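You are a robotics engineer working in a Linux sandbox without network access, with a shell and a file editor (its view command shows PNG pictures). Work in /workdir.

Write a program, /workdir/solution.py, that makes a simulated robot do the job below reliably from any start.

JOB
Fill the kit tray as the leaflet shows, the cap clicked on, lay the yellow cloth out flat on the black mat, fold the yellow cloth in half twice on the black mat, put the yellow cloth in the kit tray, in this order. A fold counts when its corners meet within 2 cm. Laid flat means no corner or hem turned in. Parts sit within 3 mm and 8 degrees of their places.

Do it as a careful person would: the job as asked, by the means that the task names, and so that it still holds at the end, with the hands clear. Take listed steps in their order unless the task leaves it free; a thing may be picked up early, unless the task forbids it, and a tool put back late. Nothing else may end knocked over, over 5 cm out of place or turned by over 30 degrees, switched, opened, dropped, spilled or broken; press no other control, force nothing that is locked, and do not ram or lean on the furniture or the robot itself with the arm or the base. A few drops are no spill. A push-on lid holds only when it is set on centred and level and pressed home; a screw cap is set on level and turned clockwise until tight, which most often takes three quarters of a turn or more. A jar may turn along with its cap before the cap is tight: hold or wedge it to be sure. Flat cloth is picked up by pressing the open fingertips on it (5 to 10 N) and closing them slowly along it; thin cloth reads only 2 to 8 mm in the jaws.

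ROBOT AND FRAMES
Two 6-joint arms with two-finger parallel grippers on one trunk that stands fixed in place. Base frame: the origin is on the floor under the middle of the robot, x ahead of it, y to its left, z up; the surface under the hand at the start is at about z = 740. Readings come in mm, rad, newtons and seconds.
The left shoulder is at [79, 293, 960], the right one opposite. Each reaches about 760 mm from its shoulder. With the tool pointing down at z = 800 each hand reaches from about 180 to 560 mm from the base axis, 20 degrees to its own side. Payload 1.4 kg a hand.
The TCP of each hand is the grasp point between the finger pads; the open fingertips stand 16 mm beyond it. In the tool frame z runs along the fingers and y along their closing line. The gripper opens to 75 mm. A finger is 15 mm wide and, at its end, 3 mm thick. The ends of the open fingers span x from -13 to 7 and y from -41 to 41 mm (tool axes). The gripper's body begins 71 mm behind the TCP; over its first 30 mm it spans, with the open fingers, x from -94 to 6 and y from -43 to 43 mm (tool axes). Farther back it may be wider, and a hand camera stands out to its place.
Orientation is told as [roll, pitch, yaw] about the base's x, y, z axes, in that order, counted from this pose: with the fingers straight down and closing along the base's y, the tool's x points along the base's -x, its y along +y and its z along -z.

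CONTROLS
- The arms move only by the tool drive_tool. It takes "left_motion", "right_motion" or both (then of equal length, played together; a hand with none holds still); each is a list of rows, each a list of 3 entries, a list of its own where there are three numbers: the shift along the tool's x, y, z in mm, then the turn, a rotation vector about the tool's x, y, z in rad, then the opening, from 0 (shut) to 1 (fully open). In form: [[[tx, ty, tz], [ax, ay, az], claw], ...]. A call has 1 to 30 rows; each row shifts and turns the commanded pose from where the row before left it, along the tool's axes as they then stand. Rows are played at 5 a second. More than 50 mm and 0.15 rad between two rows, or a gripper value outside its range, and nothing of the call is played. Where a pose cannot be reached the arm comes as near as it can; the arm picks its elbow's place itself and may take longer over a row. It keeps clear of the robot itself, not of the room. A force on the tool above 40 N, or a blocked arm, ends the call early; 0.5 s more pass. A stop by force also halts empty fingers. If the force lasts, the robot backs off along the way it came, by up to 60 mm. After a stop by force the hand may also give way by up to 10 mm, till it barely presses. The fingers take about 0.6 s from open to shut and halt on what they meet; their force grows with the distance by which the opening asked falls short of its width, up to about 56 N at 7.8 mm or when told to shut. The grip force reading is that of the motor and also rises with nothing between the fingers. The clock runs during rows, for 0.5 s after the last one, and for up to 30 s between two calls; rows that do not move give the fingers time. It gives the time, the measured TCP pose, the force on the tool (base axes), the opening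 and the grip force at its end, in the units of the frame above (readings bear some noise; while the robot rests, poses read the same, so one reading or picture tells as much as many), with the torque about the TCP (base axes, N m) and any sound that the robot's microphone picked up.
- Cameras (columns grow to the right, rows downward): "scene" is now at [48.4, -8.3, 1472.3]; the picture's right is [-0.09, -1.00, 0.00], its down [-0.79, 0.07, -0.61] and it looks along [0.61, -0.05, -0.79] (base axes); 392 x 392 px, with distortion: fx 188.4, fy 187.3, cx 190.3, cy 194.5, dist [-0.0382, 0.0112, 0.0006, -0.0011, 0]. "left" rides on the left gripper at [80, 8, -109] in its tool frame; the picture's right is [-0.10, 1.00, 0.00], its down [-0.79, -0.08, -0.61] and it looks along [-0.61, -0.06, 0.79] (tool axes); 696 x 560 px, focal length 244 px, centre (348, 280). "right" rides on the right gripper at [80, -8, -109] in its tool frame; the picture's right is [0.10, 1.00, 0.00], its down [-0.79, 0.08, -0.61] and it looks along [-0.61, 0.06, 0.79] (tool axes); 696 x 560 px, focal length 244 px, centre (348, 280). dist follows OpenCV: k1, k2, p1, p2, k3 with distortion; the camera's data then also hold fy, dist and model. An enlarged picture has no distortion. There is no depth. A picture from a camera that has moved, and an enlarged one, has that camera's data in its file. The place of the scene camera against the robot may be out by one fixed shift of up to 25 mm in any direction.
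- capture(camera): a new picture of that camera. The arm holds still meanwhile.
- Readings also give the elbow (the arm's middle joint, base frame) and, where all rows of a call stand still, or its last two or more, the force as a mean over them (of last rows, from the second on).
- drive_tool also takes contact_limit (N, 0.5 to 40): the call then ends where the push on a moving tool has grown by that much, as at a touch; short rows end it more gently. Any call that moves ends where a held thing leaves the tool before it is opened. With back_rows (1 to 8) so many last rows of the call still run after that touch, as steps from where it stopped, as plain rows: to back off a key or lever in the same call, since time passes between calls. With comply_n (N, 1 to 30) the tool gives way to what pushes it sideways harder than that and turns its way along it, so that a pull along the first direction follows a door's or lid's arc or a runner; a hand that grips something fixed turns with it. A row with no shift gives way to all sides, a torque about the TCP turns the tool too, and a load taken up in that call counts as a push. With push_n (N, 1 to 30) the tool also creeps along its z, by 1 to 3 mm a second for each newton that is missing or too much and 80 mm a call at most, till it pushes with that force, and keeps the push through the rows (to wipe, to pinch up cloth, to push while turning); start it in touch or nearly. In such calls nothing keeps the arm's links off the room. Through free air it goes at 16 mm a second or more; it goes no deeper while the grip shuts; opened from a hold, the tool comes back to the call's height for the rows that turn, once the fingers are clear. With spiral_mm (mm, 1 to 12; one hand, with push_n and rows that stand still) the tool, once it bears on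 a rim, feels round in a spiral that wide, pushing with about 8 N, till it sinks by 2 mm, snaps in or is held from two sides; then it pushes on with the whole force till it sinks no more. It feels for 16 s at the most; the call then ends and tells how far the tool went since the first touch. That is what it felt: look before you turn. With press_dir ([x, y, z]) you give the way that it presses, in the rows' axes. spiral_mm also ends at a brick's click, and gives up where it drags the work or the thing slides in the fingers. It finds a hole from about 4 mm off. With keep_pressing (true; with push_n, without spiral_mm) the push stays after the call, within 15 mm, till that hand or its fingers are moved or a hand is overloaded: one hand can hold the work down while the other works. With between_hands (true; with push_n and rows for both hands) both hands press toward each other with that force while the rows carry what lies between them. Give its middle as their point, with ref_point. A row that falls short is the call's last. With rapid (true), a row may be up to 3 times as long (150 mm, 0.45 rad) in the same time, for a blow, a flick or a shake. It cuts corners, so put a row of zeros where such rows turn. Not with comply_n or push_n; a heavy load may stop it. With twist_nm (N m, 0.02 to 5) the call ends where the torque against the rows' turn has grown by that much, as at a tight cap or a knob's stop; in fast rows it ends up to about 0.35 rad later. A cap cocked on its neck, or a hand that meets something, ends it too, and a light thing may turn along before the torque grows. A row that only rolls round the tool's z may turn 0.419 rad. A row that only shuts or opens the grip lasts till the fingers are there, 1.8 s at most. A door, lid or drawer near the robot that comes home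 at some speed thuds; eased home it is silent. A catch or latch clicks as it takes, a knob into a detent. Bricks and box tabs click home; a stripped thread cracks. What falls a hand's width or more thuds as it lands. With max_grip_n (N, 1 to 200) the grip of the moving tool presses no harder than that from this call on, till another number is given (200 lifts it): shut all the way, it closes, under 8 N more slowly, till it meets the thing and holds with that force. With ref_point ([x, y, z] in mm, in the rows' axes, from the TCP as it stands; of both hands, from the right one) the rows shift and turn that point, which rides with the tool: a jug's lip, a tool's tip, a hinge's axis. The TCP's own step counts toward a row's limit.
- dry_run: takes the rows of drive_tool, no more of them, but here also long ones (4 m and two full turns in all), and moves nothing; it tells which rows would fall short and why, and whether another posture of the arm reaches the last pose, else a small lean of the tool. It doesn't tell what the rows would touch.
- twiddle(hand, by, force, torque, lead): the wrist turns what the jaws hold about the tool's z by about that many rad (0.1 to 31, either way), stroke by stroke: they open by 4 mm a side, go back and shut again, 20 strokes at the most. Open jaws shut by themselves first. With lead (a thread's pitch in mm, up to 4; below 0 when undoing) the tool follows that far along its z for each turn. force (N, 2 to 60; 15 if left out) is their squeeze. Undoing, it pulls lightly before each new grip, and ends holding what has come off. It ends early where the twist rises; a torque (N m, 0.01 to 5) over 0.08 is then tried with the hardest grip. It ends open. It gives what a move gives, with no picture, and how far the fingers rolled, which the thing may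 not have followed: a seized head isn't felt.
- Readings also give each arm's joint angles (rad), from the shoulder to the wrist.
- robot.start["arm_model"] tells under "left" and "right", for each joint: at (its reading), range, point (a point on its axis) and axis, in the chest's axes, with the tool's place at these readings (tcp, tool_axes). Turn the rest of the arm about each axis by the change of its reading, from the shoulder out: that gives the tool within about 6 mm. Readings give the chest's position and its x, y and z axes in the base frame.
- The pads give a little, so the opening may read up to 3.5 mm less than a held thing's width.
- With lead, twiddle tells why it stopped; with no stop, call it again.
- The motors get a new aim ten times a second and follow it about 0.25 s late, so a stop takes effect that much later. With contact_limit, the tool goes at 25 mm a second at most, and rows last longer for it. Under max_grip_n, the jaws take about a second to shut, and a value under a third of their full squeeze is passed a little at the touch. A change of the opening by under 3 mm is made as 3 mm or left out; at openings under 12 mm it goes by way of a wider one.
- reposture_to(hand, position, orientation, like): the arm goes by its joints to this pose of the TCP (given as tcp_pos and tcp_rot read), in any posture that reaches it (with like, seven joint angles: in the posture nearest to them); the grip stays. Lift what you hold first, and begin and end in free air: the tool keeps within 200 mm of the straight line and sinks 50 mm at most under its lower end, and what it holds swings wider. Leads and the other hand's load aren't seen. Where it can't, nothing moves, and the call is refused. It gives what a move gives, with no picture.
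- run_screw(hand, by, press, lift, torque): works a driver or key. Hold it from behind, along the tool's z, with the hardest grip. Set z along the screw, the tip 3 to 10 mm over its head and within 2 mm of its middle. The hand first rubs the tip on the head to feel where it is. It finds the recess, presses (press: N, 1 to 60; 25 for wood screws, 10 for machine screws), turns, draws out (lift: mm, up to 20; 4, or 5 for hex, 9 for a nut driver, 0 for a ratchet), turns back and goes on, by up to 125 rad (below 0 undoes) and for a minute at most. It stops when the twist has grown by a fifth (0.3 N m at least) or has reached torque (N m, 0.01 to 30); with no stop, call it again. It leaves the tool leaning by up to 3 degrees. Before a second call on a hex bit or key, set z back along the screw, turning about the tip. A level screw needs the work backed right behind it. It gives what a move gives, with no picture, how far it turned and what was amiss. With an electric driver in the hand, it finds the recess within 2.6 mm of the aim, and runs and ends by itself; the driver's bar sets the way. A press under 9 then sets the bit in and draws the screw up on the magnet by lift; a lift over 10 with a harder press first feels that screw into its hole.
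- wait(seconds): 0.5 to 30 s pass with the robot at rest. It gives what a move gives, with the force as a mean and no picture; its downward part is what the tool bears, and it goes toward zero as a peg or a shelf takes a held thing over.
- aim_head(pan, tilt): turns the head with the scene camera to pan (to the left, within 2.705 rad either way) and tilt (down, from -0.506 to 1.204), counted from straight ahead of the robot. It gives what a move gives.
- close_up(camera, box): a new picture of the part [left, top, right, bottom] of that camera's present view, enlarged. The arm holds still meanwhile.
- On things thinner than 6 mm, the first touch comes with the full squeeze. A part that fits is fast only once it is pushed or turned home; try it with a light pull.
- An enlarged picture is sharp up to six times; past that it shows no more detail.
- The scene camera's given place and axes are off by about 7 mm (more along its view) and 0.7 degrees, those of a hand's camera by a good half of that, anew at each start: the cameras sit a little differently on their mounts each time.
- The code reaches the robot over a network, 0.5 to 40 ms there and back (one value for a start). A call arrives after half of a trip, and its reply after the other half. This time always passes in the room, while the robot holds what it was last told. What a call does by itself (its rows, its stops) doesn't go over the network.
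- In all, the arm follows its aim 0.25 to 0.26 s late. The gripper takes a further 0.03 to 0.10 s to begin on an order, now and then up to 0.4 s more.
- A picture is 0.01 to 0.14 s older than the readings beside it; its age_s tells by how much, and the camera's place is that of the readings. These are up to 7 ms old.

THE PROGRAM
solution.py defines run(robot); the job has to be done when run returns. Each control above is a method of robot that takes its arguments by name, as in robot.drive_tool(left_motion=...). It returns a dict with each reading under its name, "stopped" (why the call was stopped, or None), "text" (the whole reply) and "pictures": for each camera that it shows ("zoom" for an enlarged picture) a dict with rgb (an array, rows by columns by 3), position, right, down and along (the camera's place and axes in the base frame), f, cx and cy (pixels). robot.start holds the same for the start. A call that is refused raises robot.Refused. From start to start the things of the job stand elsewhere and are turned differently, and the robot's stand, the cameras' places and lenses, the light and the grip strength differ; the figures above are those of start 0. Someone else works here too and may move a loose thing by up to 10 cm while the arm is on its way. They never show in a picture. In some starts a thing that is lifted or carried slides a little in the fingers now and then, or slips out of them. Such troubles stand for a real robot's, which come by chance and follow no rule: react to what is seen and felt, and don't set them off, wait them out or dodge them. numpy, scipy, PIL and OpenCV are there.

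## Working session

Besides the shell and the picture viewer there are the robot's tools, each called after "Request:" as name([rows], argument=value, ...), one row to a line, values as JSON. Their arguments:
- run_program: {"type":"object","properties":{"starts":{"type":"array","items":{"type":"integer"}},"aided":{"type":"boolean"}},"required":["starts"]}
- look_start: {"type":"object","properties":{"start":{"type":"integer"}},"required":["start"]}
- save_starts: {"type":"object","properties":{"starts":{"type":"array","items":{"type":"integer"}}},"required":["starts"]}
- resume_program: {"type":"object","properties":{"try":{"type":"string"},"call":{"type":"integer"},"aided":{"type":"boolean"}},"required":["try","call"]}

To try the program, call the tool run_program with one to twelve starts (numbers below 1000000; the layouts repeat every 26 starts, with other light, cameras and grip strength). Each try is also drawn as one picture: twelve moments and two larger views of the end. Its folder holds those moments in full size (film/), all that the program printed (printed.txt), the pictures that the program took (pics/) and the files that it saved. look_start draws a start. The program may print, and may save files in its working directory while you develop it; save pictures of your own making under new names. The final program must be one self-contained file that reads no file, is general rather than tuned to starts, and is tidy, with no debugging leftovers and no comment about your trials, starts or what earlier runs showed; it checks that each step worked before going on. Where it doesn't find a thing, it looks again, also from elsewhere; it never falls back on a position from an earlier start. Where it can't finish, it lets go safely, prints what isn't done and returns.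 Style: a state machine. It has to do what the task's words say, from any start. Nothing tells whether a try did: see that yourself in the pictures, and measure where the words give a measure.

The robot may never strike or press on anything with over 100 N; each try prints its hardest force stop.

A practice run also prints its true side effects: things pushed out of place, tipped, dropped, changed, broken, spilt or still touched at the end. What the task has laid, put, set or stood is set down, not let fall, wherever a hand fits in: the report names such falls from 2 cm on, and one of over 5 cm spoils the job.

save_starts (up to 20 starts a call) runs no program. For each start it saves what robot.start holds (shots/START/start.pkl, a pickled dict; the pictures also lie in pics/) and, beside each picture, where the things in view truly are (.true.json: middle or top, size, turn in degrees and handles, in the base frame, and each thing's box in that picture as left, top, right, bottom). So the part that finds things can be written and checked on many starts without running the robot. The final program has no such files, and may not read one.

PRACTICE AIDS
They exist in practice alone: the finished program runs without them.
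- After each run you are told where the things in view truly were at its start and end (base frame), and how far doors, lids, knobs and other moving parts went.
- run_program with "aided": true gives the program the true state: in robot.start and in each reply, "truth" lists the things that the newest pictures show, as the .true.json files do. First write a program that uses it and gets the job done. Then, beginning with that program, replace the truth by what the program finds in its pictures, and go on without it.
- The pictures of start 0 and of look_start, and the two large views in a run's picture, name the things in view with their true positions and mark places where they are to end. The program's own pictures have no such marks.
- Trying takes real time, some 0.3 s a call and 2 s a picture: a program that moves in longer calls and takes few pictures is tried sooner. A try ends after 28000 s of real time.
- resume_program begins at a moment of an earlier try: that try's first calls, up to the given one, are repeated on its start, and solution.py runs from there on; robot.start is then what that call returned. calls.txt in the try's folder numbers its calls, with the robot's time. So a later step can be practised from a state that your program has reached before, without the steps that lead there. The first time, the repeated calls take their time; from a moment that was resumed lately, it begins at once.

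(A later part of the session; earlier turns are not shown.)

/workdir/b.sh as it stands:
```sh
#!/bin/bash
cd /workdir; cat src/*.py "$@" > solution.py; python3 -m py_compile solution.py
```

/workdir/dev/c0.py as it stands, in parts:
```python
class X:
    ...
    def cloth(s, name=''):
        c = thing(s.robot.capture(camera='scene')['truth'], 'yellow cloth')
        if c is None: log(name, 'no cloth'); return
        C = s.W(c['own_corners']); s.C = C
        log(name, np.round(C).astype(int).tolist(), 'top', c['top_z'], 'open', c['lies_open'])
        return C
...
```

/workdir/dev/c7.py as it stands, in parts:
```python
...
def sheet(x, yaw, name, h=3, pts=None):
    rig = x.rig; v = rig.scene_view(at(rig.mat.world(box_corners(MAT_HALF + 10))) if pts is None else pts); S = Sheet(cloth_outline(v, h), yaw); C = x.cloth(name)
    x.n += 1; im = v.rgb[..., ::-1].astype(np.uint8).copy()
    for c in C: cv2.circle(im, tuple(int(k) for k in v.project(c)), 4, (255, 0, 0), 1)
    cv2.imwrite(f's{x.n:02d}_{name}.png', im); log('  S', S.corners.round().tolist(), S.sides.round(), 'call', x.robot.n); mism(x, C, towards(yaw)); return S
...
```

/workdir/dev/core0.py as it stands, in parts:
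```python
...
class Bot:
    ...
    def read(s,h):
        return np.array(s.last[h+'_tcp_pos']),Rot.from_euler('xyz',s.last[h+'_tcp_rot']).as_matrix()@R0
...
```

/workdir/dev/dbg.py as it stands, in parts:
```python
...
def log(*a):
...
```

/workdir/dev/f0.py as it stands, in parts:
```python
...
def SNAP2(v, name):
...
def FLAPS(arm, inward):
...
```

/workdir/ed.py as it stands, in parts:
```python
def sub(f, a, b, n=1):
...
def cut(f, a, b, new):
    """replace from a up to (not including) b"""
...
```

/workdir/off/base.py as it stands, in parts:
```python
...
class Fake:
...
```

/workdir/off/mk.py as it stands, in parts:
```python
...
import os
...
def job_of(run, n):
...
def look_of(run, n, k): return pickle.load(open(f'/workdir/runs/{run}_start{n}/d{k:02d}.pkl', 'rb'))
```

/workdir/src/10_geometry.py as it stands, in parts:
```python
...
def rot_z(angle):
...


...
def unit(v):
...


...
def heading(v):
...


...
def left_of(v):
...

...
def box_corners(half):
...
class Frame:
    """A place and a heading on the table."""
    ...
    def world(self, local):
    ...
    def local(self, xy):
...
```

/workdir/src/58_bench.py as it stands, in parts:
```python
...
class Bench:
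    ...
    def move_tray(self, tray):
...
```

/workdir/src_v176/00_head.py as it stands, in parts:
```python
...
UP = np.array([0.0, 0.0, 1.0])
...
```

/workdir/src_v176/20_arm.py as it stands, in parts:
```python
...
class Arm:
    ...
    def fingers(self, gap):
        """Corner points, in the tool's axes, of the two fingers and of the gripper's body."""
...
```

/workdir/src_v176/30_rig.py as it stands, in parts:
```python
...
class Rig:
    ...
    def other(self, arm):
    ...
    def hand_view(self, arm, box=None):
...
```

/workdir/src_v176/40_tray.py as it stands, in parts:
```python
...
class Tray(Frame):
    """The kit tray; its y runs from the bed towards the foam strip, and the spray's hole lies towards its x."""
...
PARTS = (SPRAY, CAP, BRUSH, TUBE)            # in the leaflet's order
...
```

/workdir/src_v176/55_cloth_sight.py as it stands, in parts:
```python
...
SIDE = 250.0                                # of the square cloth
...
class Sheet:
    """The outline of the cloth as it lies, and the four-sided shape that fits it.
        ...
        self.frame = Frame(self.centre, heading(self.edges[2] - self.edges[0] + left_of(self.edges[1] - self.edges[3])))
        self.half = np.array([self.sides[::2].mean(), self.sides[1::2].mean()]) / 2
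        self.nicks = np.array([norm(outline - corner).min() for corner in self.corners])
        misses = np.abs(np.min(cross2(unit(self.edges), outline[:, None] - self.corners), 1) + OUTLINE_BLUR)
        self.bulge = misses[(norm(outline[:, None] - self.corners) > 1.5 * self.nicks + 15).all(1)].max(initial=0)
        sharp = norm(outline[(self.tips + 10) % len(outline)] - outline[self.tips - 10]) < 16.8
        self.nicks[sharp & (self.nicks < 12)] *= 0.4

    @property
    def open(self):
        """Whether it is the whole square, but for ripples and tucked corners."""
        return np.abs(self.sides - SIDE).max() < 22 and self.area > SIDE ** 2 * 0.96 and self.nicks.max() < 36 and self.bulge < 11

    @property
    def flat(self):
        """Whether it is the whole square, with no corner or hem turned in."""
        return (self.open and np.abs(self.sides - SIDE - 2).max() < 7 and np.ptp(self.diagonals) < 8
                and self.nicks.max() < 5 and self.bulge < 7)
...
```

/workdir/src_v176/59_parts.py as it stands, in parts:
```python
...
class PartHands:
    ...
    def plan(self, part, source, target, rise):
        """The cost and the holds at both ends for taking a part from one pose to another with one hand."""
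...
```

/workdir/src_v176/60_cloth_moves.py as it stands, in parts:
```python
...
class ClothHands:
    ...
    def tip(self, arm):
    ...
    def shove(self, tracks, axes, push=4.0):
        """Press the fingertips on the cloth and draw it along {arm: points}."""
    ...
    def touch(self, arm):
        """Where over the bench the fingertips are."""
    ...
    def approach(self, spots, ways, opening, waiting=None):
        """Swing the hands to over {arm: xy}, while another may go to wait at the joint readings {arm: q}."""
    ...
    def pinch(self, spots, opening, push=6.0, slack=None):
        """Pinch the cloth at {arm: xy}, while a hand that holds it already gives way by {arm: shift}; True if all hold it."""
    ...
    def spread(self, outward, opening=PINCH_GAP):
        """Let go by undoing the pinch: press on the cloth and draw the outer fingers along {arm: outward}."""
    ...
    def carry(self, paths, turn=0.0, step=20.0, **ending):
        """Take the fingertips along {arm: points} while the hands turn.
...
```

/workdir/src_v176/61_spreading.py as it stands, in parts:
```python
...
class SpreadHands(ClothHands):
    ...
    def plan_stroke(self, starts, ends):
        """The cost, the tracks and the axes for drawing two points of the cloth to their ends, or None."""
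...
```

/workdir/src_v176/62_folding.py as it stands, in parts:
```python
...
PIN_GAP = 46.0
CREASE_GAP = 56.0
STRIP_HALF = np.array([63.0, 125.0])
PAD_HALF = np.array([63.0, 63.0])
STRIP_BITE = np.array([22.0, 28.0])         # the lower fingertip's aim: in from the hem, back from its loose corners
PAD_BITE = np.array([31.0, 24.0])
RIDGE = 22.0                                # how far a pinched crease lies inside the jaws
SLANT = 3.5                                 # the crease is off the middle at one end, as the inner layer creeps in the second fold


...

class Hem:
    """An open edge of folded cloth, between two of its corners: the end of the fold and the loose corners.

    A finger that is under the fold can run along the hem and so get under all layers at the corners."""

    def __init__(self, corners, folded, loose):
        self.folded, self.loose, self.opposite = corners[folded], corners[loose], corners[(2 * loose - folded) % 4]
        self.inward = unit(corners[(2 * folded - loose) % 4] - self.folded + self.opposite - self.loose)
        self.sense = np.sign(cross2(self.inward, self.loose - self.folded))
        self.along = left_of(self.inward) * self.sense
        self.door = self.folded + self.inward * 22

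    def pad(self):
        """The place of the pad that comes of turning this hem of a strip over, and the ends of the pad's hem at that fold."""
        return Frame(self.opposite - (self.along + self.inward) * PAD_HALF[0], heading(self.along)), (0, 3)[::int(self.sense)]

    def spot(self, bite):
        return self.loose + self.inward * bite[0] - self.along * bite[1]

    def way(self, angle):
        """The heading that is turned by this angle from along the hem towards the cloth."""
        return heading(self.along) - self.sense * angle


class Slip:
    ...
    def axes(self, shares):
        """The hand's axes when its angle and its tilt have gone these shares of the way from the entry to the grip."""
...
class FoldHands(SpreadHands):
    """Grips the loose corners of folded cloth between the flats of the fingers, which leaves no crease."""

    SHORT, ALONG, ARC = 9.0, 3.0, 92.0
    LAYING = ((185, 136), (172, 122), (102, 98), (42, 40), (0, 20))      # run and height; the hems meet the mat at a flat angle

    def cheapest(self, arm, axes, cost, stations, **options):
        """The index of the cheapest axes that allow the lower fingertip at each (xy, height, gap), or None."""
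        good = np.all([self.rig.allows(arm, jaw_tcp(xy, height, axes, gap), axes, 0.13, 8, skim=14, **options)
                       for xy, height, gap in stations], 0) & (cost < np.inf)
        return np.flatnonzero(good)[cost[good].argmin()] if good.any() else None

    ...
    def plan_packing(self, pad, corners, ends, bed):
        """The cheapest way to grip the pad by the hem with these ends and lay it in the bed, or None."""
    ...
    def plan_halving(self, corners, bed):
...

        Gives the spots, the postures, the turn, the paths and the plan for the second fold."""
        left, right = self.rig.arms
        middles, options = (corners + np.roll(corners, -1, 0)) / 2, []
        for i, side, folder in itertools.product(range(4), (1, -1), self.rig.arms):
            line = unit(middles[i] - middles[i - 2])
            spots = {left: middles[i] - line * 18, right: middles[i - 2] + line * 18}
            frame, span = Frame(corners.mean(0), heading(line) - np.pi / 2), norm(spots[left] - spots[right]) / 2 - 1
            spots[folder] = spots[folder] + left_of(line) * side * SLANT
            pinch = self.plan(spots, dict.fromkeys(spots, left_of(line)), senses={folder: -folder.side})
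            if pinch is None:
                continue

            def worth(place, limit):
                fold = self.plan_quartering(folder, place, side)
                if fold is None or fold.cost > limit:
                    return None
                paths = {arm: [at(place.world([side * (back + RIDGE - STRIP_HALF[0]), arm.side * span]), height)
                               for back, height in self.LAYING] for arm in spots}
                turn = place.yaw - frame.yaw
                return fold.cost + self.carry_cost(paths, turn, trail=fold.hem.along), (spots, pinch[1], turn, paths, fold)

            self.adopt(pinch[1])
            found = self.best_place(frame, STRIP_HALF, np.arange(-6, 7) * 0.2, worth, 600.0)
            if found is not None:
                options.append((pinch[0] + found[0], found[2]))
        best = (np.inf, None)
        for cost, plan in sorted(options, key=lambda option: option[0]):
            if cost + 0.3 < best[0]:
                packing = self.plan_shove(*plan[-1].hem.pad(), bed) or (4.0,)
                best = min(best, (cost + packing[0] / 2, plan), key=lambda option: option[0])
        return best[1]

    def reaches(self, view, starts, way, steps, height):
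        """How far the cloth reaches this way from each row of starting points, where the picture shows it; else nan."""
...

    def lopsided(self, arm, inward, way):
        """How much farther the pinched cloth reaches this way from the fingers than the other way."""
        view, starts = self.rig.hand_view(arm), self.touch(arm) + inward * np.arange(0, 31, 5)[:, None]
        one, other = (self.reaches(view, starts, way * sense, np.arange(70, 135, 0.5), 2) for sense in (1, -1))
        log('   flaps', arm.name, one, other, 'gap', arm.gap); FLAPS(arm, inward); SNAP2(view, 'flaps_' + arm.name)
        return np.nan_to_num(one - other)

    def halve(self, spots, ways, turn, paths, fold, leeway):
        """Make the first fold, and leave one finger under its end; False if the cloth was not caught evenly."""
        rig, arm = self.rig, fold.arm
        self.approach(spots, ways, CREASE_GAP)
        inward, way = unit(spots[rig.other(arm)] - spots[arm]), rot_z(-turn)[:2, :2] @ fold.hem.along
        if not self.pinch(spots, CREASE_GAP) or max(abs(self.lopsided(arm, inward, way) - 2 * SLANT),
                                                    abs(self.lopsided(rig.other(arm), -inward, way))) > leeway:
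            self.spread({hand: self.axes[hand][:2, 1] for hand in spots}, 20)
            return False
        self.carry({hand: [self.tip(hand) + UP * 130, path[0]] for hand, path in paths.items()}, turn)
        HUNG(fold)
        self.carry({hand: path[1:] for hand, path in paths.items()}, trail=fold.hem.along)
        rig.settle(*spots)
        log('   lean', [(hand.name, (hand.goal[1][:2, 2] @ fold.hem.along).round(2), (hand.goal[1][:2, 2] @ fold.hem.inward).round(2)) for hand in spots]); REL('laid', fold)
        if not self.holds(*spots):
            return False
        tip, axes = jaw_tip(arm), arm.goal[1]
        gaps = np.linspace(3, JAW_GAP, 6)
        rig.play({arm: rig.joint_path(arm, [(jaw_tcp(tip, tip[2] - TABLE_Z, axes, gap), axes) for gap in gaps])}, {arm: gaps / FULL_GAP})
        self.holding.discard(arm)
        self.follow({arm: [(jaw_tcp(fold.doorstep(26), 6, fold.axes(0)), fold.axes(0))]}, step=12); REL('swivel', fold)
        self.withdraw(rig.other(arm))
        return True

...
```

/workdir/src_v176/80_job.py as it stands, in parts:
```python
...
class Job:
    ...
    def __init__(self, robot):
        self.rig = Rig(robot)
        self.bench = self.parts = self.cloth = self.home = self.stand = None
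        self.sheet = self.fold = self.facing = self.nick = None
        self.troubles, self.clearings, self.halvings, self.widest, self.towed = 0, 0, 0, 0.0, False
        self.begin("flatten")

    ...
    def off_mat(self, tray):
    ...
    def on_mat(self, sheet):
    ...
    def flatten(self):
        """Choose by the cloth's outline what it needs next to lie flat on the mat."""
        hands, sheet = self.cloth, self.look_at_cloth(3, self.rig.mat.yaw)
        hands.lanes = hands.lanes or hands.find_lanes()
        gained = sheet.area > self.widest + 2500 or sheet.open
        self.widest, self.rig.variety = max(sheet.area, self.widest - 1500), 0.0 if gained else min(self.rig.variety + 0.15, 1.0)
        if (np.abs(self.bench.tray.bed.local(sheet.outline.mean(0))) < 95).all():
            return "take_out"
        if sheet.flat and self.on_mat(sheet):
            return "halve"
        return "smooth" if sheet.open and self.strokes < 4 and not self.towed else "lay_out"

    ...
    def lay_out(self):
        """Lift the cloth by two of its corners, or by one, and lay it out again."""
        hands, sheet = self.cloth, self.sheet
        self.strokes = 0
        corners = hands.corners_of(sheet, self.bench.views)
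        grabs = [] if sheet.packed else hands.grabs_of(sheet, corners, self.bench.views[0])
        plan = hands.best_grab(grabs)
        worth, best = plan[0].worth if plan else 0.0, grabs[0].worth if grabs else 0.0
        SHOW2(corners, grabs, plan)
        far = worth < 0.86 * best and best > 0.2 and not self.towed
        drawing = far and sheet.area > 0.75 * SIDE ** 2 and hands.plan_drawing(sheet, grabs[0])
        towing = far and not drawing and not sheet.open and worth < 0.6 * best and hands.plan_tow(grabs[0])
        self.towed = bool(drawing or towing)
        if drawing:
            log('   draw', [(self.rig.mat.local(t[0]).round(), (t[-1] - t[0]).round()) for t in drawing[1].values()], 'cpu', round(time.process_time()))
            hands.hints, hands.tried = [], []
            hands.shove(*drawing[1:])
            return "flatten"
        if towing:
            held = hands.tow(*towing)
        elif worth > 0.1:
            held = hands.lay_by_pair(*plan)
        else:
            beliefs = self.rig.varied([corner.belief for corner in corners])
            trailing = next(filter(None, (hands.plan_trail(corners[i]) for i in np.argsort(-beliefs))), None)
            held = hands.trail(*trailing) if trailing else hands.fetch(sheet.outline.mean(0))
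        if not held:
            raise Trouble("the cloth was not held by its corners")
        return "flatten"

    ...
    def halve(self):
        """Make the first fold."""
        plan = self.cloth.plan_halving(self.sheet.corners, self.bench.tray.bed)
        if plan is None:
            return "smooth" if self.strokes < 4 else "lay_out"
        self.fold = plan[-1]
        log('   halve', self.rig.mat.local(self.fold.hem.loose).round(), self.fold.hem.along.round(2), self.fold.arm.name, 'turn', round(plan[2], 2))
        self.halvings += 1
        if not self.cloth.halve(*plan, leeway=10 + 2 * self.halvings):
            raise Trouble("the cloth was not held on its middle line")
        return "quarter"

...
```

```bash
cd /workdir; python3 off/first3.py; cat dev/params.txt; cat bf.sh; grep -n "def REL" -A22 dev/*.py | head -60
```

```text
173/111  r  0.2 pred near   1 far   7 shear  -4   4 len 248 256 | near   0   7 far   8  32 lean 0.82 0.64 z 1 1 7 1
173/114  r  0.0 pred near   1 far  10 shear   4   1 len 256 254 | near   3   2 far   1  23 lean 0.65 0.82 z 1 3 1 1
173/121  l  0.2 pred near   7 far  -2 shear  -7  -3 len 248 251 | near  -1  11 far  -3   1 lean 0.46 0.77 z 1 1 1 1
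173/124  r  0.4 pred near   7 far   1 shear  -3  -5 len 254 249 | near  -2   2 far  -9   6 lean 0.82 0.78 z 1 2 3 3
173/127  r  0.2 pred near   8 far   2 shear  -6  -3 len 251 251 | near -28 -33 far -28   6 lean 0.82 0.72 z 3 1 1 1
173/128  r -0.2 pred near  -0 far  -4 shear  -4  -3 len 248 252 | near  -5   0 far  -7   5 lean 0.82 0.64 z 1 4 1 1
174/112  r  0.0 pred near   2 far   3 shear   3  -5 len 256 254 | near   3   1 far   0  -1 lean 0.66 0.78 z 1 1 1 1
174/131  l  0.0 pred near   6 far   3 shear  -1  -2 len 255 254 | near   5  14 far   6  -1 lean 0.46 0.45 z 1 1 4 1
174/133  r -0.2 pred near   6 far  -3 shear  -3   1 len 252 248 | near  -3   4 far   1  -3 lean 0.82 0.23 z 3 1 4 1
174/137  r  0.0 pred near   1 far   4 shear   6   3 len 253 256 | near   8   3 far   3   4 lean 0.66 0.64 z 1 1 5 2
174/140  r  0.0 pred near  -1 far  -1 shear  -0   2 len 254 259 | near   4   4 far   6  -1 lean 0.66 0.81 z 1 1 3 1
174/147  l  0.2 pred near   3 far  -1 shear  -5  -1 len 252 257 | near  -1   8 far  -1   1 lean 0.46 0.65 z 1 1 1 1
174/150  r  0.4 pred near   5 far   0 shear  -8  -4 len 256 249 | near  -5   4 far  -4   3 lean 0.82 0.79 z 1 1 6 1
175/158  l  0.0 pred near   6 far   6 shear  -4  -2 len 255 252 | near  -3   4 far  -3   5 lean 0.46 0.46 z 1 9 1 1
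175/160  l  0.0 pred near   7 far   6 shear  -0   6 len 250 247 | near  10   8 far  17 -12 lean 0.65 0.66 z 1 1 1 1
175/161  r -0.2 pred near  -2 far  -1 shear  -9  -1 len 255 256 | near -15 -22 far -17   7 lean 0.82 0.23 z 1 1 1 1
175/171  r  0.2 pred near   5 far   3 shear   9   3 len 252 257 | near   8   4 far   4   4 lean 0.66 0.62 z 1 1 1 1
175/172  r -0.2 pred near   4 far  -3 shear  -5  -8 len 253 256 | near  -9   7 far  -8   9 lean 0.62 0.00 z 2 1 1 1
175/175  r -0.2 pred near   1 far   1 shear  -2  -0 len 255 249 | near  -5   4 far  -8   5 lean 0.82 0.45 z 1 1 1 1
175/178  r  0.0 pred near   1 far   0 shear  -1  -3 len 258 250 | near  -1   3 far  -3   1 lean 0.66 0.65 z 1 1 2 3
175/179  r  0.0 pred near  -1 far  -1 shear  -1  -3 len 257 256 | near  -1   2 far  -5  -5 lean 0.82 0.79 z 1 1 1 1
175/181  r -0.2 pred near   1 far  -6 shear -11   2 len 253 256 | near -28 -30 far -37  22 lean 0.82 0.23 z 1 1 4 4
177/169  r -0.2 pred near   0 far   2 shear  -9   3 len 255 251 | near  -9  -2 far  -5   9 lean 0.82 0.45 z 1 1 1 1
177/172  r -0.2 pred near   1 far  -4 shear  -2  -1 len 253 253 | near  -8  -4 far  -9   9 lean 0.61 0.00 z 6 6 1 1
177/175  r -0.2 pred near   3 far   4 shear  -0   2 len 253 250 | near  -3   1 far  -5   7 lean 0.82 0.44 z 1 1 1 1
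177/178  r  0.0 pred near  17 far   0 shear  -6  -4 len 253 250 | near  -1   8 far  -1   1 lean 0.66 0.65 z 1 1 1 1
177/181  r -0.2 pred near   5 far   0 shear   0   1 len 253 244 | near  -5  -1 far  -6   5 lean 0.82 0.23 z 1 1 1 1
177/182  r  0.0 pred near   9 far   6 shear  -2   1 len 251 254 | near   2   4 far   4   3 lean 0.65 0.82 z 1 1 4 1
177/186  l  0.0 pred near   9 far  -0 shear  -3   1 len 257 252 | near -15  11 far -11  12 lean 0.65 0.66 z 1 1 2 2
177/189  r  0.0 pred near   7 far   7 shear  -3  -1 len 247 258 | near  -2   3 far  -2   3 lean 0.66 0.64 z 1 1 1 1
177/199  l  0.2 pred near  11 far  -2 shear  -2  -3 len 252 254 | near  -3   2 far  -4   0 lean 0.46 0.77 z 1 1 7 1
max=14, tmax=1500, pmax=1000
#!/bin/bash
cd /workdir; ./b.sh dev/dbg.py dev/p2.py dev/f0.py
dev/f0.py:56:def REL(name, plan):
dev/f0.py-57-    C = CLOTH(show=False); h = plan.hem
dev/f0.py-58-    if C is None: return
dev/f0.py-59-    f = lambda p, o: [int(round(v)) for v in ((p[:2] - o) @ h.inward, (p[:2] - o) @ h.along, p[2] - 740)]
dev/f0.py-60-    if name in ('laid', 'slip') and G.get('plan') is not plan: G['plan'] = plan; G['order'] = np.argsort(norm(C[:, :2] - h.loose))
dev/f0.py-61-    C = C[G['order']]; o = h.opposite if name in ('down', 'out') else h.loose; tip = jaw_tip(plan.arm)
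dev/f0.py-62-    log('   ', name, 'near', f(C[0], o), f(C[1], o), 'far', f(C[2], h.opposite), f(C[3], h.opposite), 'tip', f(tip, o), 'max', round(max(norm(a - b) for a in C for b in C)))
dev/f0.py-63-    if G.get('film2'): FILM2(name, plan)
dev/f0.py-64-def FILM2(name, plan):
dev/f0.py-65-    rig = G['job'].rig; v = rig.hand_zoom(plan.arm, np.vstack([at(jaw_tip(plan.arm)[:2] + box_corners([45, 45]), h) for h in (0, 30)])); G['k'] = G.get('k', 0) + 1
dev/f0.py-66-    cv2.imwrite(f"s{G.get('n', 0):02d}z{G['k']:02d}_{name}.png", v.rgb[..., ::-1].astype(np.uint8))
dev/f0.py-67-def MARK(name, **things):
dev/f0.py-68-    class P(pickle.Pickler):
dev/f0.py-69-        def persistent_id(s, o):
dev/f0.py-70-            if isinstance(o, Spy): return 'robot'
dev/f0.py-71-            if isinstance(o, type) and globals().get(o.__name__) is o and o.__module__ == Job.__module__: return o.__name__
dev/f0.py-72-            if isinstance(o, Part): return 'part%d' % PARTS.index(o)
dev/f0.py-73-    job = G['job']; d = job.__dict__.pop('flatten', None); s_ = job.__dict__.pop('survey', None)
dev/f0.py-74-    P(open(f'mark_{name}.pkl', 'wb')).dump((job, things, {k: G[k] for k in ('W0', 'order', 'n', 'plan') if k in G})); log('MARK', name, 'call +', G['x'].robot.n)
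dev/f0.py-75-    if d: job.flatten = d
dev/f0.py-76-    if s_: job.survey = s_
dev/f0.py-77-def UNMARK(robot, path):
dev/f0.py-78-    class U(pickle.Unpickler):
```

```bash
cd /workdir; sed -e "s/print(d.split.*/shE=((E[0]-E[1])@line+(E[2]-E[3])@line)\/2; dg=(norm(E[1]-E[2])-norm(E[0]-E[3]))\/2**.5; print(d.split('\/')[-1].replace('_start','\/').ljust(8),a[0],'true %5.1f est %5.1f diag %5.1f'%(np.mean(shear),shE,dg),'near%4d far%4d'%(near[0],far[0])); R.append((np.mean(shear),shE,near[0],far[0]))/" off/first3.py > off/first4.py; echo "R=np.array(R); print(np.mean(R[:,1]-R[:,0]),np.std(R[:,1]-R[:,0])); g=np.abs(R[:,2])<14; print(np.polyfit(R[g,1],R[g,2],1),np.polyfit(R[g,0],R[g,2],1), np.corrcoef(R[g].T).round(2))" >> off/first4.py; python3 off/first4.py | tail -40; grep -h "stroke\|^#" runs/177_start1{72,74,78,79,82}/log.txt | cut -c1-190 | head -60
```

```text
173/111  r true   0.0 est  -0.2 diag  -3.5 near   0 far   8
173/114  r true   2.5 est   2.5 diag  -1.8 near   3 far   1
173/121  l true  -5.5 est  -8.5 diag  -3.7 near  -1 far  -3
173/124  r true  -3.9 est  -5.6 diag  -2.5 near  -2 far  -9
173/127  r true  -4.5 est  -6.8 diag  -3.8 near -28 far -28
173/128  r true  -3.5 est  -4.7 diag  -2.7 near  -5 far  -7
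174/112  r true  -0.9 est   1.2 diag   0.6 near   3 far   0
174/131  l true  -1.0 est  -2.1 diag  -0.9 near   5 far   6
174/133  r true  -0.7 est  -0.8 diag   3.8 near  -3 far   1
174/137  r true   4.5 est   3.9 diag   2.1 near   8 far   3
174/140  r true   0.5 est   0.2 diag   0.3 near   4 far   6
174/147  l true  -3.0 est  -2.4 diag  -0.2 near  -1 far  -1
174/150  r true  -6.0 est  -6.1 diag  -3.8 near  -5 far  -4
175/158  l true  -3.5 est   1.8 diag   1.5 near  -3 far  -3
175/160  l true   3.0 est   2.7 diag   3.7 near  10 far  17
175/161  r true  -5.0 est  -4.4 diag  -4.9 near -15 far -17
175/171  r true   6.0 est   1.8 diag   3.3 near   8 far   4
175/172  r true  -6.4 est  -3.3 diag   0.3 near  -9 far  -8
175/175  r true  -1.4 est  -2.1 diag  -1.8 near  -5 far  -8
175/178  r true  -2.0 est  -4.0 diag  -3.9 near  -1 far  -3
175/179  r true  -2.5 est  -0.0 diag  -0.4 near  -1 far  -5
175/181  r true  -4.4 est  -4.9 diag  -1.9 near -28 far -37
177/169  r true  -2.8 est  -1.4 diag  -5.5 near  -9 far  -5
177/172  r true  -1.4 est  -2.1 diag  -3.1 near  -8 far  -9
177/175  r true   0.7 est  -0.6 diag  -4.7 near  -3 far  -5
177/178  r true  -4.6 est  -2.9 diag   2.3 near  -1 far  -1
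177/181  r true   0.5 est   4.6 diag   3.8 near  -5 far  -6
177/182  r true  -0.5 est  -0.1 diag  -2.0 near   2 far   4
177/186  l true  -1.0 est  -0.2 diag   1.0 near -15 far -11
177/189  r true  -2.0 est   1.0 diag  -2.4 near  -2 far  -2
177/199  l true  -2.5 est  -5.2 diag  -1.8 near  -3 far  -4
0.0820028581892043 2.0661782840368668
[ 0.7  -0.05] [1.17 0.69] [[1.   0.75 0.71 0.58]
 [0.75 1.   0.45 0.44]
 [0.71 0.45 1.   0.83]
 [0.58 0.44 0.83 1.  ]]
#1 call 383 area 18539 sides [219. 136.  11. 250.] diag [256. 140.] nicks [26.7  3.5  3.7  0.8] bulge 54.1
#2 call 435 area 25502 sides [266. 233.  19. 262.] diag [260. 217.] nicks [14.1 41.3  1.4  2.1] bulge 252.0
#3 call 474 area 32725 sides [270. 229.  62. 311.] diag [371. 206.] nicks [66.1  1.9  0.4  1.3] bulge 7.2
#4 call 512 area 48660 sides [253. 173. 249. 202.] diag [303. 323.] nicks [0.6 0.2 0.4 4.6] bulge 16.1
#5 call 550 area 64266 sides [254. 251. 250. 249.] diag [360. 350.] nicks [1.1 1.4 1.  1.6] bulge 5.4
   stroke (np.float64(0.0), [(array([-110.,  152.]), array([-3.,  1.])), (array([115., -62.]), array([-11.,  -8.]))])
#6 call 569 area 64939 sides [255. 250. 251. 254.] diag [359. 355.] nicks [1.2 1.  0.7 1.1] bulge 4.8
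#7 call 625 area 16459 sides [125. 124. 126. 129.] diag [183. 173.] nicks [10.1  0.9  0.3  0.4] bulge 4.2
#8 call 641 area 16302 sides [124. 123. 129. 125.] diag [185. 168.] nicks [4.4 1.2 0.5 0.6] bulge 3.0
#9 call 687 area 14567 sides [153. 157. 115.  76.] diag [145. 198.] nicks [ 0.4 32.1  1.7  0.6] bulge 8.4
#10 call 691 area 14808 sides [153. 156. 117.  79.] diag [146. 201.] nicks [ 0.6 31.6  0.5  1.1] bulge 8.9
#11 call 713 area 13355 sides [139. 100. 101. 160.] diag [220. 116.] nicks [32.8  1.2 25.6  4.9] bulge 35.3
#12 call 762 area 33295 sides [165. 240. 112. 252.] diag [256. 303.] nicks [ 0.1 30.1  2.7  2.9] bulge 9.9
#13 call 790 area 34061 sides [169. 250. 113. 246.] diag [258. 307.] nicks [ 0.7 35.2  3.9  2.1] bulge 8.2
#14 call 828 area 33592 sides [149. 242. 131. 248.] diag [265. 297.] nicks [ 1.4 28.3 10.   3.9] bulge 7.4
#15 call 867 area 63066 sides [251. 247. 249. 252.] diag [351. 355.] nicks [ 0.7  1.  18.   0.1] bulge 6.0
#1 call 462 area 15432 sides [ 15. 184. 131. 240.] diag [193. 239.] nicks [ 0.4  1.1  1.4 32.9] bulge 30.9
#2 call 502 area 26706 sides [148. 137. 129. 244.] diag [237. 222.] nicks [ 2.5  4.6 21.6  0.3] bulge 49.8
#3 call 554 area 54359 sides [205. 219. 253. 260.] diag [327. 332.] nicks [27.3  5.2  3.4 10.2] bulge 13.1
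#4 call 591 area 60513 sides [249. 215. 261. 262.] diag [369. 325.] nicks [13.   0.9  1.7 22.2] bulge 8.9
#5 call 633 area 62546 sides [260. 230. 247. 259.] diag [364. 339.] nicks [ 3.9  9.   0.4 10.1] bulge 6.0
   stroke (np.float64(0.0), [(array([-101.,   91.]), array([21., 38.])), (array([140., -86.]), array([-24.,  13.]))])
#6 call 652 area 61629 sides [252. 233. 247. 251.] diag [348. 347.] nicks [ 2.1  1.3  0.9 10. ] bulge 4.2
   stroke False
#7 call 687 area 60928 sides [249. 256. 237. 246.] diag [361. 337.] nicks [14.2  0.3  1.3 19.7] bulge 40.0
#8 call 723 area 55913 sides [251. 208. 249. 234.] diag [341. 326.] nicks [19.9  0.3  0.4  4.4] bulge 7.3
#9 call 760 area 62629 sides [243. 250. 248. 255.] diag [357. 347.] nicks [ 1.4  9.5  3.5 16.9] bulge 3.5
   stroke (np.float64(0.0), [(array([-116.,  134.]), array([ 1., -4.])), (array([110., -73.]), array([-11., -16.]))])
#10 call 780 area 64932 sides [256. 250. 250. 258.] diag [357. 360.] nicks [ 3.8 11.7  1.9 15.8] bulge 2.5
   stroke False
#11 call 820 area 64618 sides [252. 254. 253. 252.] diag [356. 358.] nicks [15.9  2.5  1.8  0.7] bulge 4.9
   stroke (np.float64(0.0), [(array([-89., 159.]), array([-35.,  -2.])), (array([103., -94.]), array([ 8., -6.]))])
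#12 call 839 area 63879 sides [254. 242. 251. 256.] diag [352. 357.] nicks [16.2  0.6  3.9  0. ] bulge 5.9
   stroke False
#13 call 876 area 64074 sides [248. 248. 251. 254.] diag [352. 356.] nicks [7.9 0.8 0.5 0.2] bulge 3.8
   stroke (np.float64(0.0), [(array([-112.,  127.]), array([3., 4.])), (array([111., -96.]), array([3., 1.]))])
#14 call 894 area 64635 sides [252. 250. 251. 253.] diag [352. 360.] nicks [7.9 0.4 0.3 0.3] bulge 2.6
   stroke (np.float64(0.0), [(array([-115.,  131.]), array([ 3., -0.])), (array([112., -94.]), array([2., 0.]))])
#15 call 915 area 64650 sides [252. 250. 251. 253.] diag [352. 359.] nicks [8.4 0.5 0.2 0.2] bulge 2.6
#1 call 342 area 18425 sides [  2. 190. 199. 277.] diag [189. 276.] nicks [ 1.8  0.8  8.1 72.7] bulge 204.9
#2 call 380 area 35038 sides [243. 139. 221. 152.] diag [263. 284.] nicks [0.2 0.8 9.  0.7] bulge 12.2
#3 call 415 area 65603 sides [252. 252. 257. 254.] diag [360. 357.] nicks [0.6 0.2 2.4 0.3] bulge 4.4
#4 call 471 area 16901 sides [130. 125. 128. 125.] diag [178. 182.] nicks [1.3 0.4 0.3 0.6] bulge 2.3
#5 call 488 area 17019 sides [130. 125. 129. 126.] diag [179. 182.] nicks [1.3 0.3 0.4 1.2] bulge 2.6
#6 call 534 area 15872 sides [127. 124. 120. 122.] diag [169. 180.] nicks [0.2 1.6 0.1 0.2] bulge 1.6
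#1 call 348 area 19625 sides [246. 226. 143.   3.] diag [142. 244.] nicks [18.  17.5 12.7 15.8] bulge 189.4
#2 call 360 area 19622 sides [246. 226. 143.   3.] diag [142. 243.] nicks [18.3 17.  13.  15.9] bulge 189.1
#3 call 396 area 30078 sides [202. 263.  21. 284.] diag [299. 262.] nicks [13.4 24.2  1.4  1.7] bulge 37.9
#4 call 440 area 54142 sides [254. 255. 257. 172.] diag [352. 306.] nicks [0.8 7.  2.9 1.1] bulge 8.9
#5 call 476 area 64617 sides [254. 249. 251. 252.] diag [356. 356.] nicks [0.5 0.3 8.9 0.1] bulge 4.3
   stroke (np.float64(0.3), [(array([121., 144.]), array([-28.,   7.])), (array([-135.,  -42.]), array([  2., -33.]))])
#6 call 493 area 65837 sides [252. 254. 257. 253.] diag [361. 357.] nicks [0.6 0.  6.6 0.4] bulge 2.9
   stroke (np.float64(0.26), [(array([ 97., 151.]), array([-4.,  0.])), (array([-131.,  -76.]), array([-2.,  1.]))])
#7 call 513 area 65870 sides [254. 254. 256. 252.] diag [361. 357.] nicks [0.5 0.1 7.2 0.2] bulge 3.0
   stroke (np.float64(0.3), [(array([ 99., 149.]), array([-6.,  1.])), (array([-130.,  -75.]), array([-3.,  0.]))])
#8 call 533 area 65532 sides [251. 254. 257. 251.] diag [359. 357.] nicks [0.2 0.1 6.6 0.5] bulge 2.8
   stroke (np.float64(0.26), [(array([ 96., 149.]), array([-3.,  2.])), (array([-131.,  -75.]), array([-2.,  0.]))])
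#9 call 551 area 65531 sides [250. 253. 257. 252.] diag [359. 357.] nicks [0.1 0.2 6.2 0.6] bulge 3.1
#10 call 585 area 65140 sides [253. 251. 254. 252.] diag [355. 359.] nicks [0.7 0.2 6.2 0.3] bulge 3.3
   stroke (np.float64(0.3), [(array([ 99., 146.]), array([-6.,  5.])), (array([-136.,  -64.]), array([  3., -11.]))])
```

```bash
cd /workdir; cp -r src src_v177; cat > /tmp/e1.py <<'EOF'
from ed import *
f='src/55_cloth_sight.py'
cut(f,'''    @property
    def flat(self):''','''    @property
    def quartered''','''    def flat(self, smoothed):
        """Whether it is the whole square, with no corner or hem turned in; once smoothed, a corner may stand up a little."""
        return (self.open and np.abs(self.sides - SIDE - 2).max() < 7 + 2 * smoothed and np.ptp(self.diagonals) < 15
                and self.nicks.max() < 5 + 3.7 * smoothed and self.bulge < 7 + 2 * smoothed)

''')
f='src/62_folding.py'
sub(f,'CREASE_GAP = 56.0','CREASE_GAP = 46.0')
sub(f,'PAD_BITE = np.array([31.0, 24.0])','PAD_BITE = np.array([29.0, 32.0])')
sub(f,'''SLANT = 3.5                                 # the crease is off the middle at one end, as the inner layer creeps in the second fold
''','''SHEAR = 4.0                                 # so much of it in the flat cloth offsets the inner layer's creep in the second fold
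''')
sub(f,'''            spots[folder] = spots[folder] + left_of(line) * side * SLANT
''','')
sub(f,'SHORT, ALONG, ARC = 9.0, 3.0, 92.0','SHORT, ALONG, ARC = 3.0, 0.5, 92.0')
sub(f,'''                options.append((pinch[0] + found[0], found[2]))''','''                lack = SHEAR - shear_of(corners, -line * folder.side, -left_of(line) * side)
                options.append((pinch[0] + found[0] + 0.02 * abs(lack), found[2]))''')
sub(f,'''class Hem:''','''def shear_of(corners, inward, along):
    """How much farther inward the two corners that lie along reach than the other two."""
    offsets = corners - corners.mean(0)
    return np.sign(offsets @ along) @ offsets @ inward / 2


class Hem:''')
cut(f,'''    def lopsided(''','''        self.carry({hand: [self.tip(hand) + UP * 130''','''    def pinched_evenly(self, arm, inward, leeway):
        """Whether the pinched cloth reaches equally far, and far enough, to both sides of the fingers."""
        view, starts = self.rig.hand_view(arm), self.touch(arm) + inward * np.arange(0, 31, 5)[:, None]
        flaps = np.array([self.reaches(view, starts, left_of(inward) * sense, np.arange(70, 135, 0.5), 2) for sense in (1, -1)])
        log('   flaps', arm.name, *flaps, 'gap', arm.gap); FLAPS(arm, inward); SNAP2(view, 'flaps_' + arm.name)
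        return not (np.ptp(flaps) > leeway or (flaps < 113 - leeway).any())

    def plan_shearing(self, corners, spots, turn, fold):
        """A stroke on two opposite corners that gives the flat cloth the shear that suits this fold; None if it has that."""
        inward, along = unit(spots[self.rig.other(fold.arm)] - spots[fold.arm]), rot_z(-turn)[:2, :2] @ fold.hem.along
        lack, middle = SHEAR - shear_of(corners, inward, along), corners.mean(0)
        log('   shear', round(SHEAR - lack, 1))
        if abs(lack) < 4.5:
            return None
        ends = corners[np.argsort((corners - middle) @ (inward + along * np.sign(lack)))[[0, -1]]]
        outward = unit(ends - middle)
        starts = (ends - outward * depth for depth in (25, 45, 70))
        return next(filter(None, (self.plan_stroke(start, start + outward * (1 + 0.35 * abs(lack))) for start in starts)), None)

    def halve(self, spots, ways, turn, paths, fold, leeway):
        """Make the first fold, and leave one finger under its end; False if the cloth was not caught evenly."""
        rig, arm = self.rig, fold.arm
        self.approach(spots, ways, CREASE_GAP)
        if not (self.pinch(spots, CREASE_GAP)
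                and all(self.pinched_evenly(hand, unit(spots[rig.other(hand)] - spots[hand]), leeway) for hand in spots)):
            self.spread({hand: self.axes[hand][:2, 1] for hand in spots}, 20)
            return False
''')
f='src/80_job.py'
sub(f,'if sheet.flat and self.on_mat(sheet):','if sheet.flat(self.strokes > 0) and self.on_mat(sheet):')
sub(f,'''        self.fold = plan[-1]
''','''        spots, _, turn, _, self.fold = plan
        stroke = self.shearings < 2 and self.cloth.plan_shearing(self.sheet.corners, spots, turn, self.fold)
        if stroke:
            self.shearings, self.strokes, self.nick = self.shearings + 1, 1, np.inf
            self.cloth.shove(*stroke[1:])
            return "flatten"
''')
sub(f,'leeway=10 + 2 * self.halvings','leeway=8 + 1.5 * self.halvings')
sub(f,'self.troubles, self.clearings, self.halvings, self.widest, self.towed = 0, 0, 0, 0.0, False','''self.troubles = self.clearings = self.halvings = self.shearings = 0
        self.widest, self.towed = 0.0, False''')
sub(f,'''        self.strokes = 0
        corners = hands''','''        self.strokes = self.shearings = 0
        corners = hands''')
EOF
python3 /tmp/e1.py; sed -i 's/job.begin(.flatten.);/job.shearings = 0; &/' off/mk.py; grep -n "halvings" dev/*.py | cut -c1-250; grep -n "nearby" src/*; grep -h "flaps" runs/177_*/log.txt | cut -c1-100 | head -50
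```

```text
dev/f0.py:26:    job = Job.__new__(Job); job.rig, d = load_state(robot, f); job.troubles, job.clearings, job.halvings, job.widest, job.towed = 0, 0, 0, 0.0, False; job.begin(G.get('state', 'flatten')); job.facing = G.get('facing'); job.home = job.sta
src/62_folding.py:393:        view = self.rig.hand_view(plan.arm); log('   nearby', self.corner_offset(view, plan.hem.loose, np.array([-plan.hem.inward, plan.hem.along]), [0, 0]).round(1)); SNAP2(view, 'near') #DEV
   flaps right 114.0 106.0 gap 2.6
      true flaps [[-20.0, 108.0], [-28.0, -108.0]]
   flaps left 112.0 117.0 gap 2.6
      true flaps [[-18.0, 108.0], [-22.0, -108.0]]
   flaps right 115.0 111.5 gap 2.1
      true flaps [[-19.0, 111.0], [-21.0, -107.0]]
   flaps left 112.5 112.5 gap 2.3
      true flaps [[-19.0, 108.0], [-23.0, -110.0]]
   flaps right 116.0 107.5 gap 2.3
      true flaps [[-21.0, 105.0], [-22.0, -111.0]]
   flaps left 113.5 114.5 gap 2.2
      true flaps [[-18.0, 109.0], [-18.0, -108.0]]
   flaps right 115.5 107.5 gap 2.4
      true flaps [[-15.0, 107.0], [-19.0, -109.0]]
   flaps left 114.0 114.0 gap 2.4
      true flaps [[-17.0, 108.0], [-18.0, -111.0]]
   flaps right 115.5 110.0 gap 2.1
      true flaps [[-23.0, 104.0], [-20.0, -114.0]]
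   flaps left 115.0 112.5 gap 2.3
      true flaps [[-25.0, 105.0], [-22.0, -110.0]]
   flaps right 114.0 100.0 gap 2.3
      true flaps [[-16.0, 99.0], [-17.0, -113.0]]
   flaps left 112.5 114.5 gap 2.3
      true flaps [[-22.0, 112.0], [-18.0, -110.0]]
   flaps left 115.5 113.5 gap 2.4
      true flaps [[-17.0, 113.0], [-11.0, -109.0]]
   flaps right 109.5 101.5 gap 2.4
      true flaps [[-32.0, 92.0], [-23.0, -106.0]]
   flaps right 112.5 111.0 gap 2.1
      true flaps [[-14.0, 110.0], [-22.0, -105.0]]
   flaps left 118.5 112.0 gap 2.4
      true flaps [[-17.0, 114.0], [-18.0, -108.0]]
   flaps left 112.5 109.0 gap 2.4
      true flaps [[-22.0, 110.0], [-21.0, -106.0]]
   flaps right 113.0 113.5 gap 2.4
      true flaps [[-15.0, 111.0], [-15.0, -109.0]]
```

```bash
cd /workdir; grep -v "^STATE\|take\|pin " runs/177_start181/log.txt | tail -42 | cut -c1-200; grep -n "def SHOW(" -A16 dev/*.py | cut -c1-260; grep -n "def FLAPS" -A8 dev/f0.py | cut -c1-260
```

```text
    out near [-1, 6, 7] [8, -2, 5] far [5, -1, 4] [10, -3, 4] tip [-1, -33, 53] max 14
  truth [[-117, 153, 4], [-112, 153, 5], [-116, 153, 5], [-105, 158, 8]] top 20.0 open 0.27 pairs [2, 4, 5, 10, 13, 14]
#6 call 448 area 17114 sides [133. 125. 129. 126.] diag [180. 183.] nicks [2.4 0.7 0.1 0.3] bulge 1.3
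   shove None None
   stand 30 0.45
   tray seen [ 6.2 -7.1] 0.57
   wall 2.6 [ 1.6 -1.5 -2.3]
   stands spray 1224 5792 0
   stands brush 483 2659 0
   stands tube 959 3964 0
  truth [[-117, 153, 4], [-112, 153, 5], [-116, 153, 5], [-105, 158, 8]] top 20.0 open 0.27 pairs [2, 4, 5, 10, 13, 14]
#7 call 465 area 17102 sides [132. 125. 129. 126.] diag [180. 183.] nicks [2.4 0.6 0.2 0.3] bulge 1.3
   shove None (np.float64(2.25), array([60., 42.]), 2.0, ['right'])
   unmoved 5 294
  truth [[16, -29, 1], [15, -25, 3], [16, -28, 4], [6, -19, 7]] top 17.0 open 0.28 pairs [3, 3, 5, 11, 13, 15]
#8 call 481 area 16332 sides [127. 124. 123. 126.] diag [179. 174.] nicks [2.  0.5 0.3 0.7] bulge 3.1
   shove None (np.float64(1.48), array([60., 21.]), 0.0, ['right'])
   unmoved 6 290
  truth [[19, -54, 1], [17, -51, 2], [19, -53, 3], [8, -44, 6]] top 16.0 open 0.28 pairs [2, 3, 4, 12, 14, 16]
#9 call 495 area 16353 sides [127. 125. 123. 125.] diag [179. 174.] nicks [2.  0.3 0.5 0.7] bulge 3.0
   shove None (np.float64(1.47), array([60.,  0.]), 0.0, ['right'])
   unmoved 4 294
  truth [[18, -74, 1], [16, -71, 3], [18, -74, 4], [8, -64, 7]] top 16.0 open 0.28 pairs [3, 4, 5, 11, 14, 15]
#10 call 509 area 16356 sides [128. 124. 122. 126.] diag [179. 174.] nicks [1.9 0.4 0.2 0.7] bulge 3.7
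   shove None (np.float64(1.41), array([60.,  0.]), 0.0, ['right'])
   unmoved 4 297
  truth [[18, -74, 1], [16, -71, 3], [18, -74, 4], [8, -64, 7]] top 16.0 open 0.27 pairs [3, 4, 5, 11, 14, 15]
#11 call 522 area 16362 sides [128. 125. 123. 125.] diag [179. 174.] nicks [1.9 0.4 0.1 0.6] bulge 3.5
   shove None (np.float64(1.42), array([60.,  0.]), 0.0, ['right'])
   unmoved 4 293
  truth [[18, -74, 1], [16, -71, 3], [18, -74, 4], [8, -64, 7]] top 16.0 open 0.27 pairs [3, 4, 5, 11, 14, 15]
#12 call 535 area 16376 sides [128. 125. 123. 125.] diag [179. 174.] nicks [2.  0.3 0.2 0.7] bulge 3.4
   shove None (np.float64(1.42), array([60.,  0.]), 0.0, ['right'])
   unmoved 5 290
  truth [[18, -74, 1], [16, -71, 3], [18, -74, 4], [8, -64, 7]] top 16.0 open 0.27 pairs [3, 4, 5, 11, 14, 15]
#13 call 550 area 16373 sides [128. 125. 123. 125.] diag [179. 174.] nicks [2.  0.5 0.2 0.6] bulge 3.3
   shove None (np.float64(1.42), array([60.,  0.]), 0.0, ['right'])
   unmoved 4 284
  truth [[18, -74, 1], [16, -71, 3], [18, -74, 4], [8, -64, 7]] top 16.0 open 0.27 pairs [3, 4, 5, 11, 14, 15]
#14 call 564 area 16370 sides [128. 125. 123. 125.] diag [179. 175.] nicks [1.9 0.3 0.6 0.6] bulge 3.7
  truth [[18, -74, 1], [16, -71, 3], [18, -74, 4], [8, -64, 7]] top 16.0 open 0.27 pairs [3, 4, 5, 11, 14, 15]
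#15 call 568 area 16460 sides [123. 126. 128. 125.] diag [180. 175.] nicks [0.2 0.6 2.  0.5] bulge 3.3
dev/f0.py:11:def SHOW(sheet, corners=(), plan=None, name=''):
dev/f0.py-12-    v = G['view']; C = CLOTH('  truth'); G['n'] = G.get('n', 0) + 1; M = G['job'].rig.mat
dev/f0.py-13-    im = v.rgb[..., ::-1].astype(np.uint8).copy(); px = lambda p: tuple(int(k) for k in v.project(p))
dev/f0.py-14-    for i, c in enumerate(() if C is None else C): cv2.circle(im, px(c), 5, (255, 0, 0) if i % 2 else (0, 130, 0), 2)
dev/f0.py-15-    for c in corners: cv2.putText(im, str(int(c.belief * 10)), px(at(c.xy + c.inward * 16, 3)), 0, .55, (0, 0, 200), 2)
dev/f0.py-16-    if plan: cv2.arrowedLine(im, px(at(plan[0].right.xy, 3)), px(at(plan[0].left.xy, 3)), (255, 255, 255), 1, tipLength=.05)
dev/f0.py-17-    cv2.imwrite(f"s{G['n']:02d}_{name}{G.get('open', '')}.png", im)
dev/f0.py-18-    if 'peek' in G: cv2.imwrite(f"p{G['n']:02d}.png", G.pop('peek').rgb[..., ::-1].astype(np.uint8))
dev/f0.py-19-    pickle.dump(dict(outline=sheet.outline, view=vdump(v), C=C, mat=(M.xy, M.yaw), hints=G['job'].cloth.hints), open(f"d{G['n']:02d}.pkl", 'wb'))
dev/f0.py-20-    log(f"#{G['n']} call", G['x'].robot.n + G.get('call0', 0), 'area', round(sheet.area), 'sides', sheet.sides.round(), 'diag', sheet.diagonals.round(), 'nicks', sheet.nicks.round(1), 'bulge', round(sheet.bulge, 1), *(['worth', round(plan[0].worth
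dev/f0.py-21-    if G['n'] > G.get('max', 99) + 6 * (name != 'flatten') or G.get('once') and (G['job'].troubles or name in G['once']) or G['job'].rig.reply['clock'] > G.get('tmax', 1e9): raise SystemExit
dev/f0.py-22-def resumed(robot):
dev/f0.py-23-    import glob
dev/f0.py-24-    n = start_no(); f = sorted(glob.glob(f'/workdir/runs/*_start{n}/state.pkl'))[-1]
dev/f0.py-25-    if not os.path.exists(f'/workdir/shots/{n}'): os.symlink(f'/workdir/shots/{n % 26}', f'/workdir/shots/{n}')
dev/f0.py-26-    job = Job.__new__(Job); job.rig, d = load_state(robot, f); job.troubles, job.clearings, job.halvings, job.widest, job.towed = 0, 0, 0, 0.0, False; job.begin(G.get('state', 'flatten')); job.facing = G.get('facing'); job.home = job.stand = None;
dev/f0.py-27-    B = job.bench = Bench(rig); job.parts, job.cloth = PartHands(rig, B), FoldHands(rig, B); B.tray = Tray(*d['tray'])
95:def FLAPS(arm, inward):
96-    C = CLOTH(show=False)
97-    if C is None: return
98-    L = (C[:, :2] - G['job'].cloth.touch(arm)) @ np.c_[inward, left_of(inward)]; L = L[np.argsort(L[:, 0])[:2]]
99-    log('      true flaps', L[np.argsort(-L[:, 1])].round().tolist())
100-def HUNG(plan):
101-    C = CLOTH(show=False); h = plan.hem; H = G['job'].cloth
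102-    if C is None: return
103-    out = []
```

```bash
cd /workdir; sed -i '/nearby/d' src/62_folding.py; sed -i 's/job.begin(G.get(.state/job.shearings = 0; &/' dev/f0.py; ./bf.sh; cat > /tmp/t1.py <<'EOF'
exec(open('/workdir/off/mk.py').read())
job=job_of(177,181); H=job.cloth; rig=job.rig; M=rig.mat
class U(pickle.Unpickler):
    def persistent_load(s,k):
        if k=='robot': return Fake(181)
        if k.startswith('part'): return PARTS[int(k[4:])]
        return globals()[k]
j2,th,_=U(open('/workdir/runs/177_start181/mark_slip.pkl','rb')).load()
fold=th['plan']; ends=fold.hem.pad()[1]; tray=job.bench.tray
job.bench.move_tray(job.off_mat(Tray(tray.xy - M.axes[0]*30, tray.yaw+0.45))) if 0 else None
t0=j2.bench.tray; stand=j2.off_mat(Tray(t0.xy - M.axes[0]*30, t0.yaw+0.45)); job.bench.move_tray(stand)
bed=job.bench.tray.bed
for k in (8,9,10,11,12):
    D=look_of(177,181,k); S=Sheet(D['outline'],heading(fold.hem.along)+2.0)
    a=H.plan_packing(S.frame,S.corners,ends,bed); b=H.plan_packing(S.frame,S.frame.world(box_corners(PAD_HALF)),ends,bed)
    print(k,M.local(S.frame.xy).round(),round(S.frame.yaw,2),a and round(a.cost,2),b and round(b.cost,2), np.abs(S.corners-S.frame.world(box_corners(PAD_HALF))).max().round(1))
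for dy in (0,.25,-.25,.5):
  print('turn',dy)
  for x in (40,60,80):
    print(x,[ (lambda p:p and round(p.cost,2))(H.plan_packing(F:=Frame(M.world([x,y]),S.frame.yaw+dy),F.world(box_corners(PAD_HALF)),ends,bed)) for y in range(-63,64,21)])
EOF
time python3 /tmp/t1.py
```

```text
8 [57. 47.] 2.62 None None 2.3
9 [60. 22.] 2.61 None None 2.4
10 [60.  1.] 2.61 None None 2.3
11 [60.  1.] 2.61 None None 2.4
12 [60.  1.] 2.61 None None 2.5
turn 0
40 [None, None, None, None, None, None, None]
60 [None, None, None, None, None, None, None]
80 [None, None, None, None, None, None, None]
turn 0.25
40 [None, None, None, None, None, None, None]
60 [None, None, None, None, None, None, None]
80 [None, None, None, None, None, None, None]
turn -0.25
40 [None, None, None, None, None, None, None]
60 [None, None, np.float64(0.75), None, None, None, None]
80 [None, np.float64(0.77), np.float64(0.76), None, None, None, None]
turn 0.5
40 [None, None, None, None, None, None, None]
60 [None, None, None, None, None, None, None]
80 [None, None, None, None, None, None, None]
real	0m1.616s
user	0m1.638s
sys	0m0.160s
```

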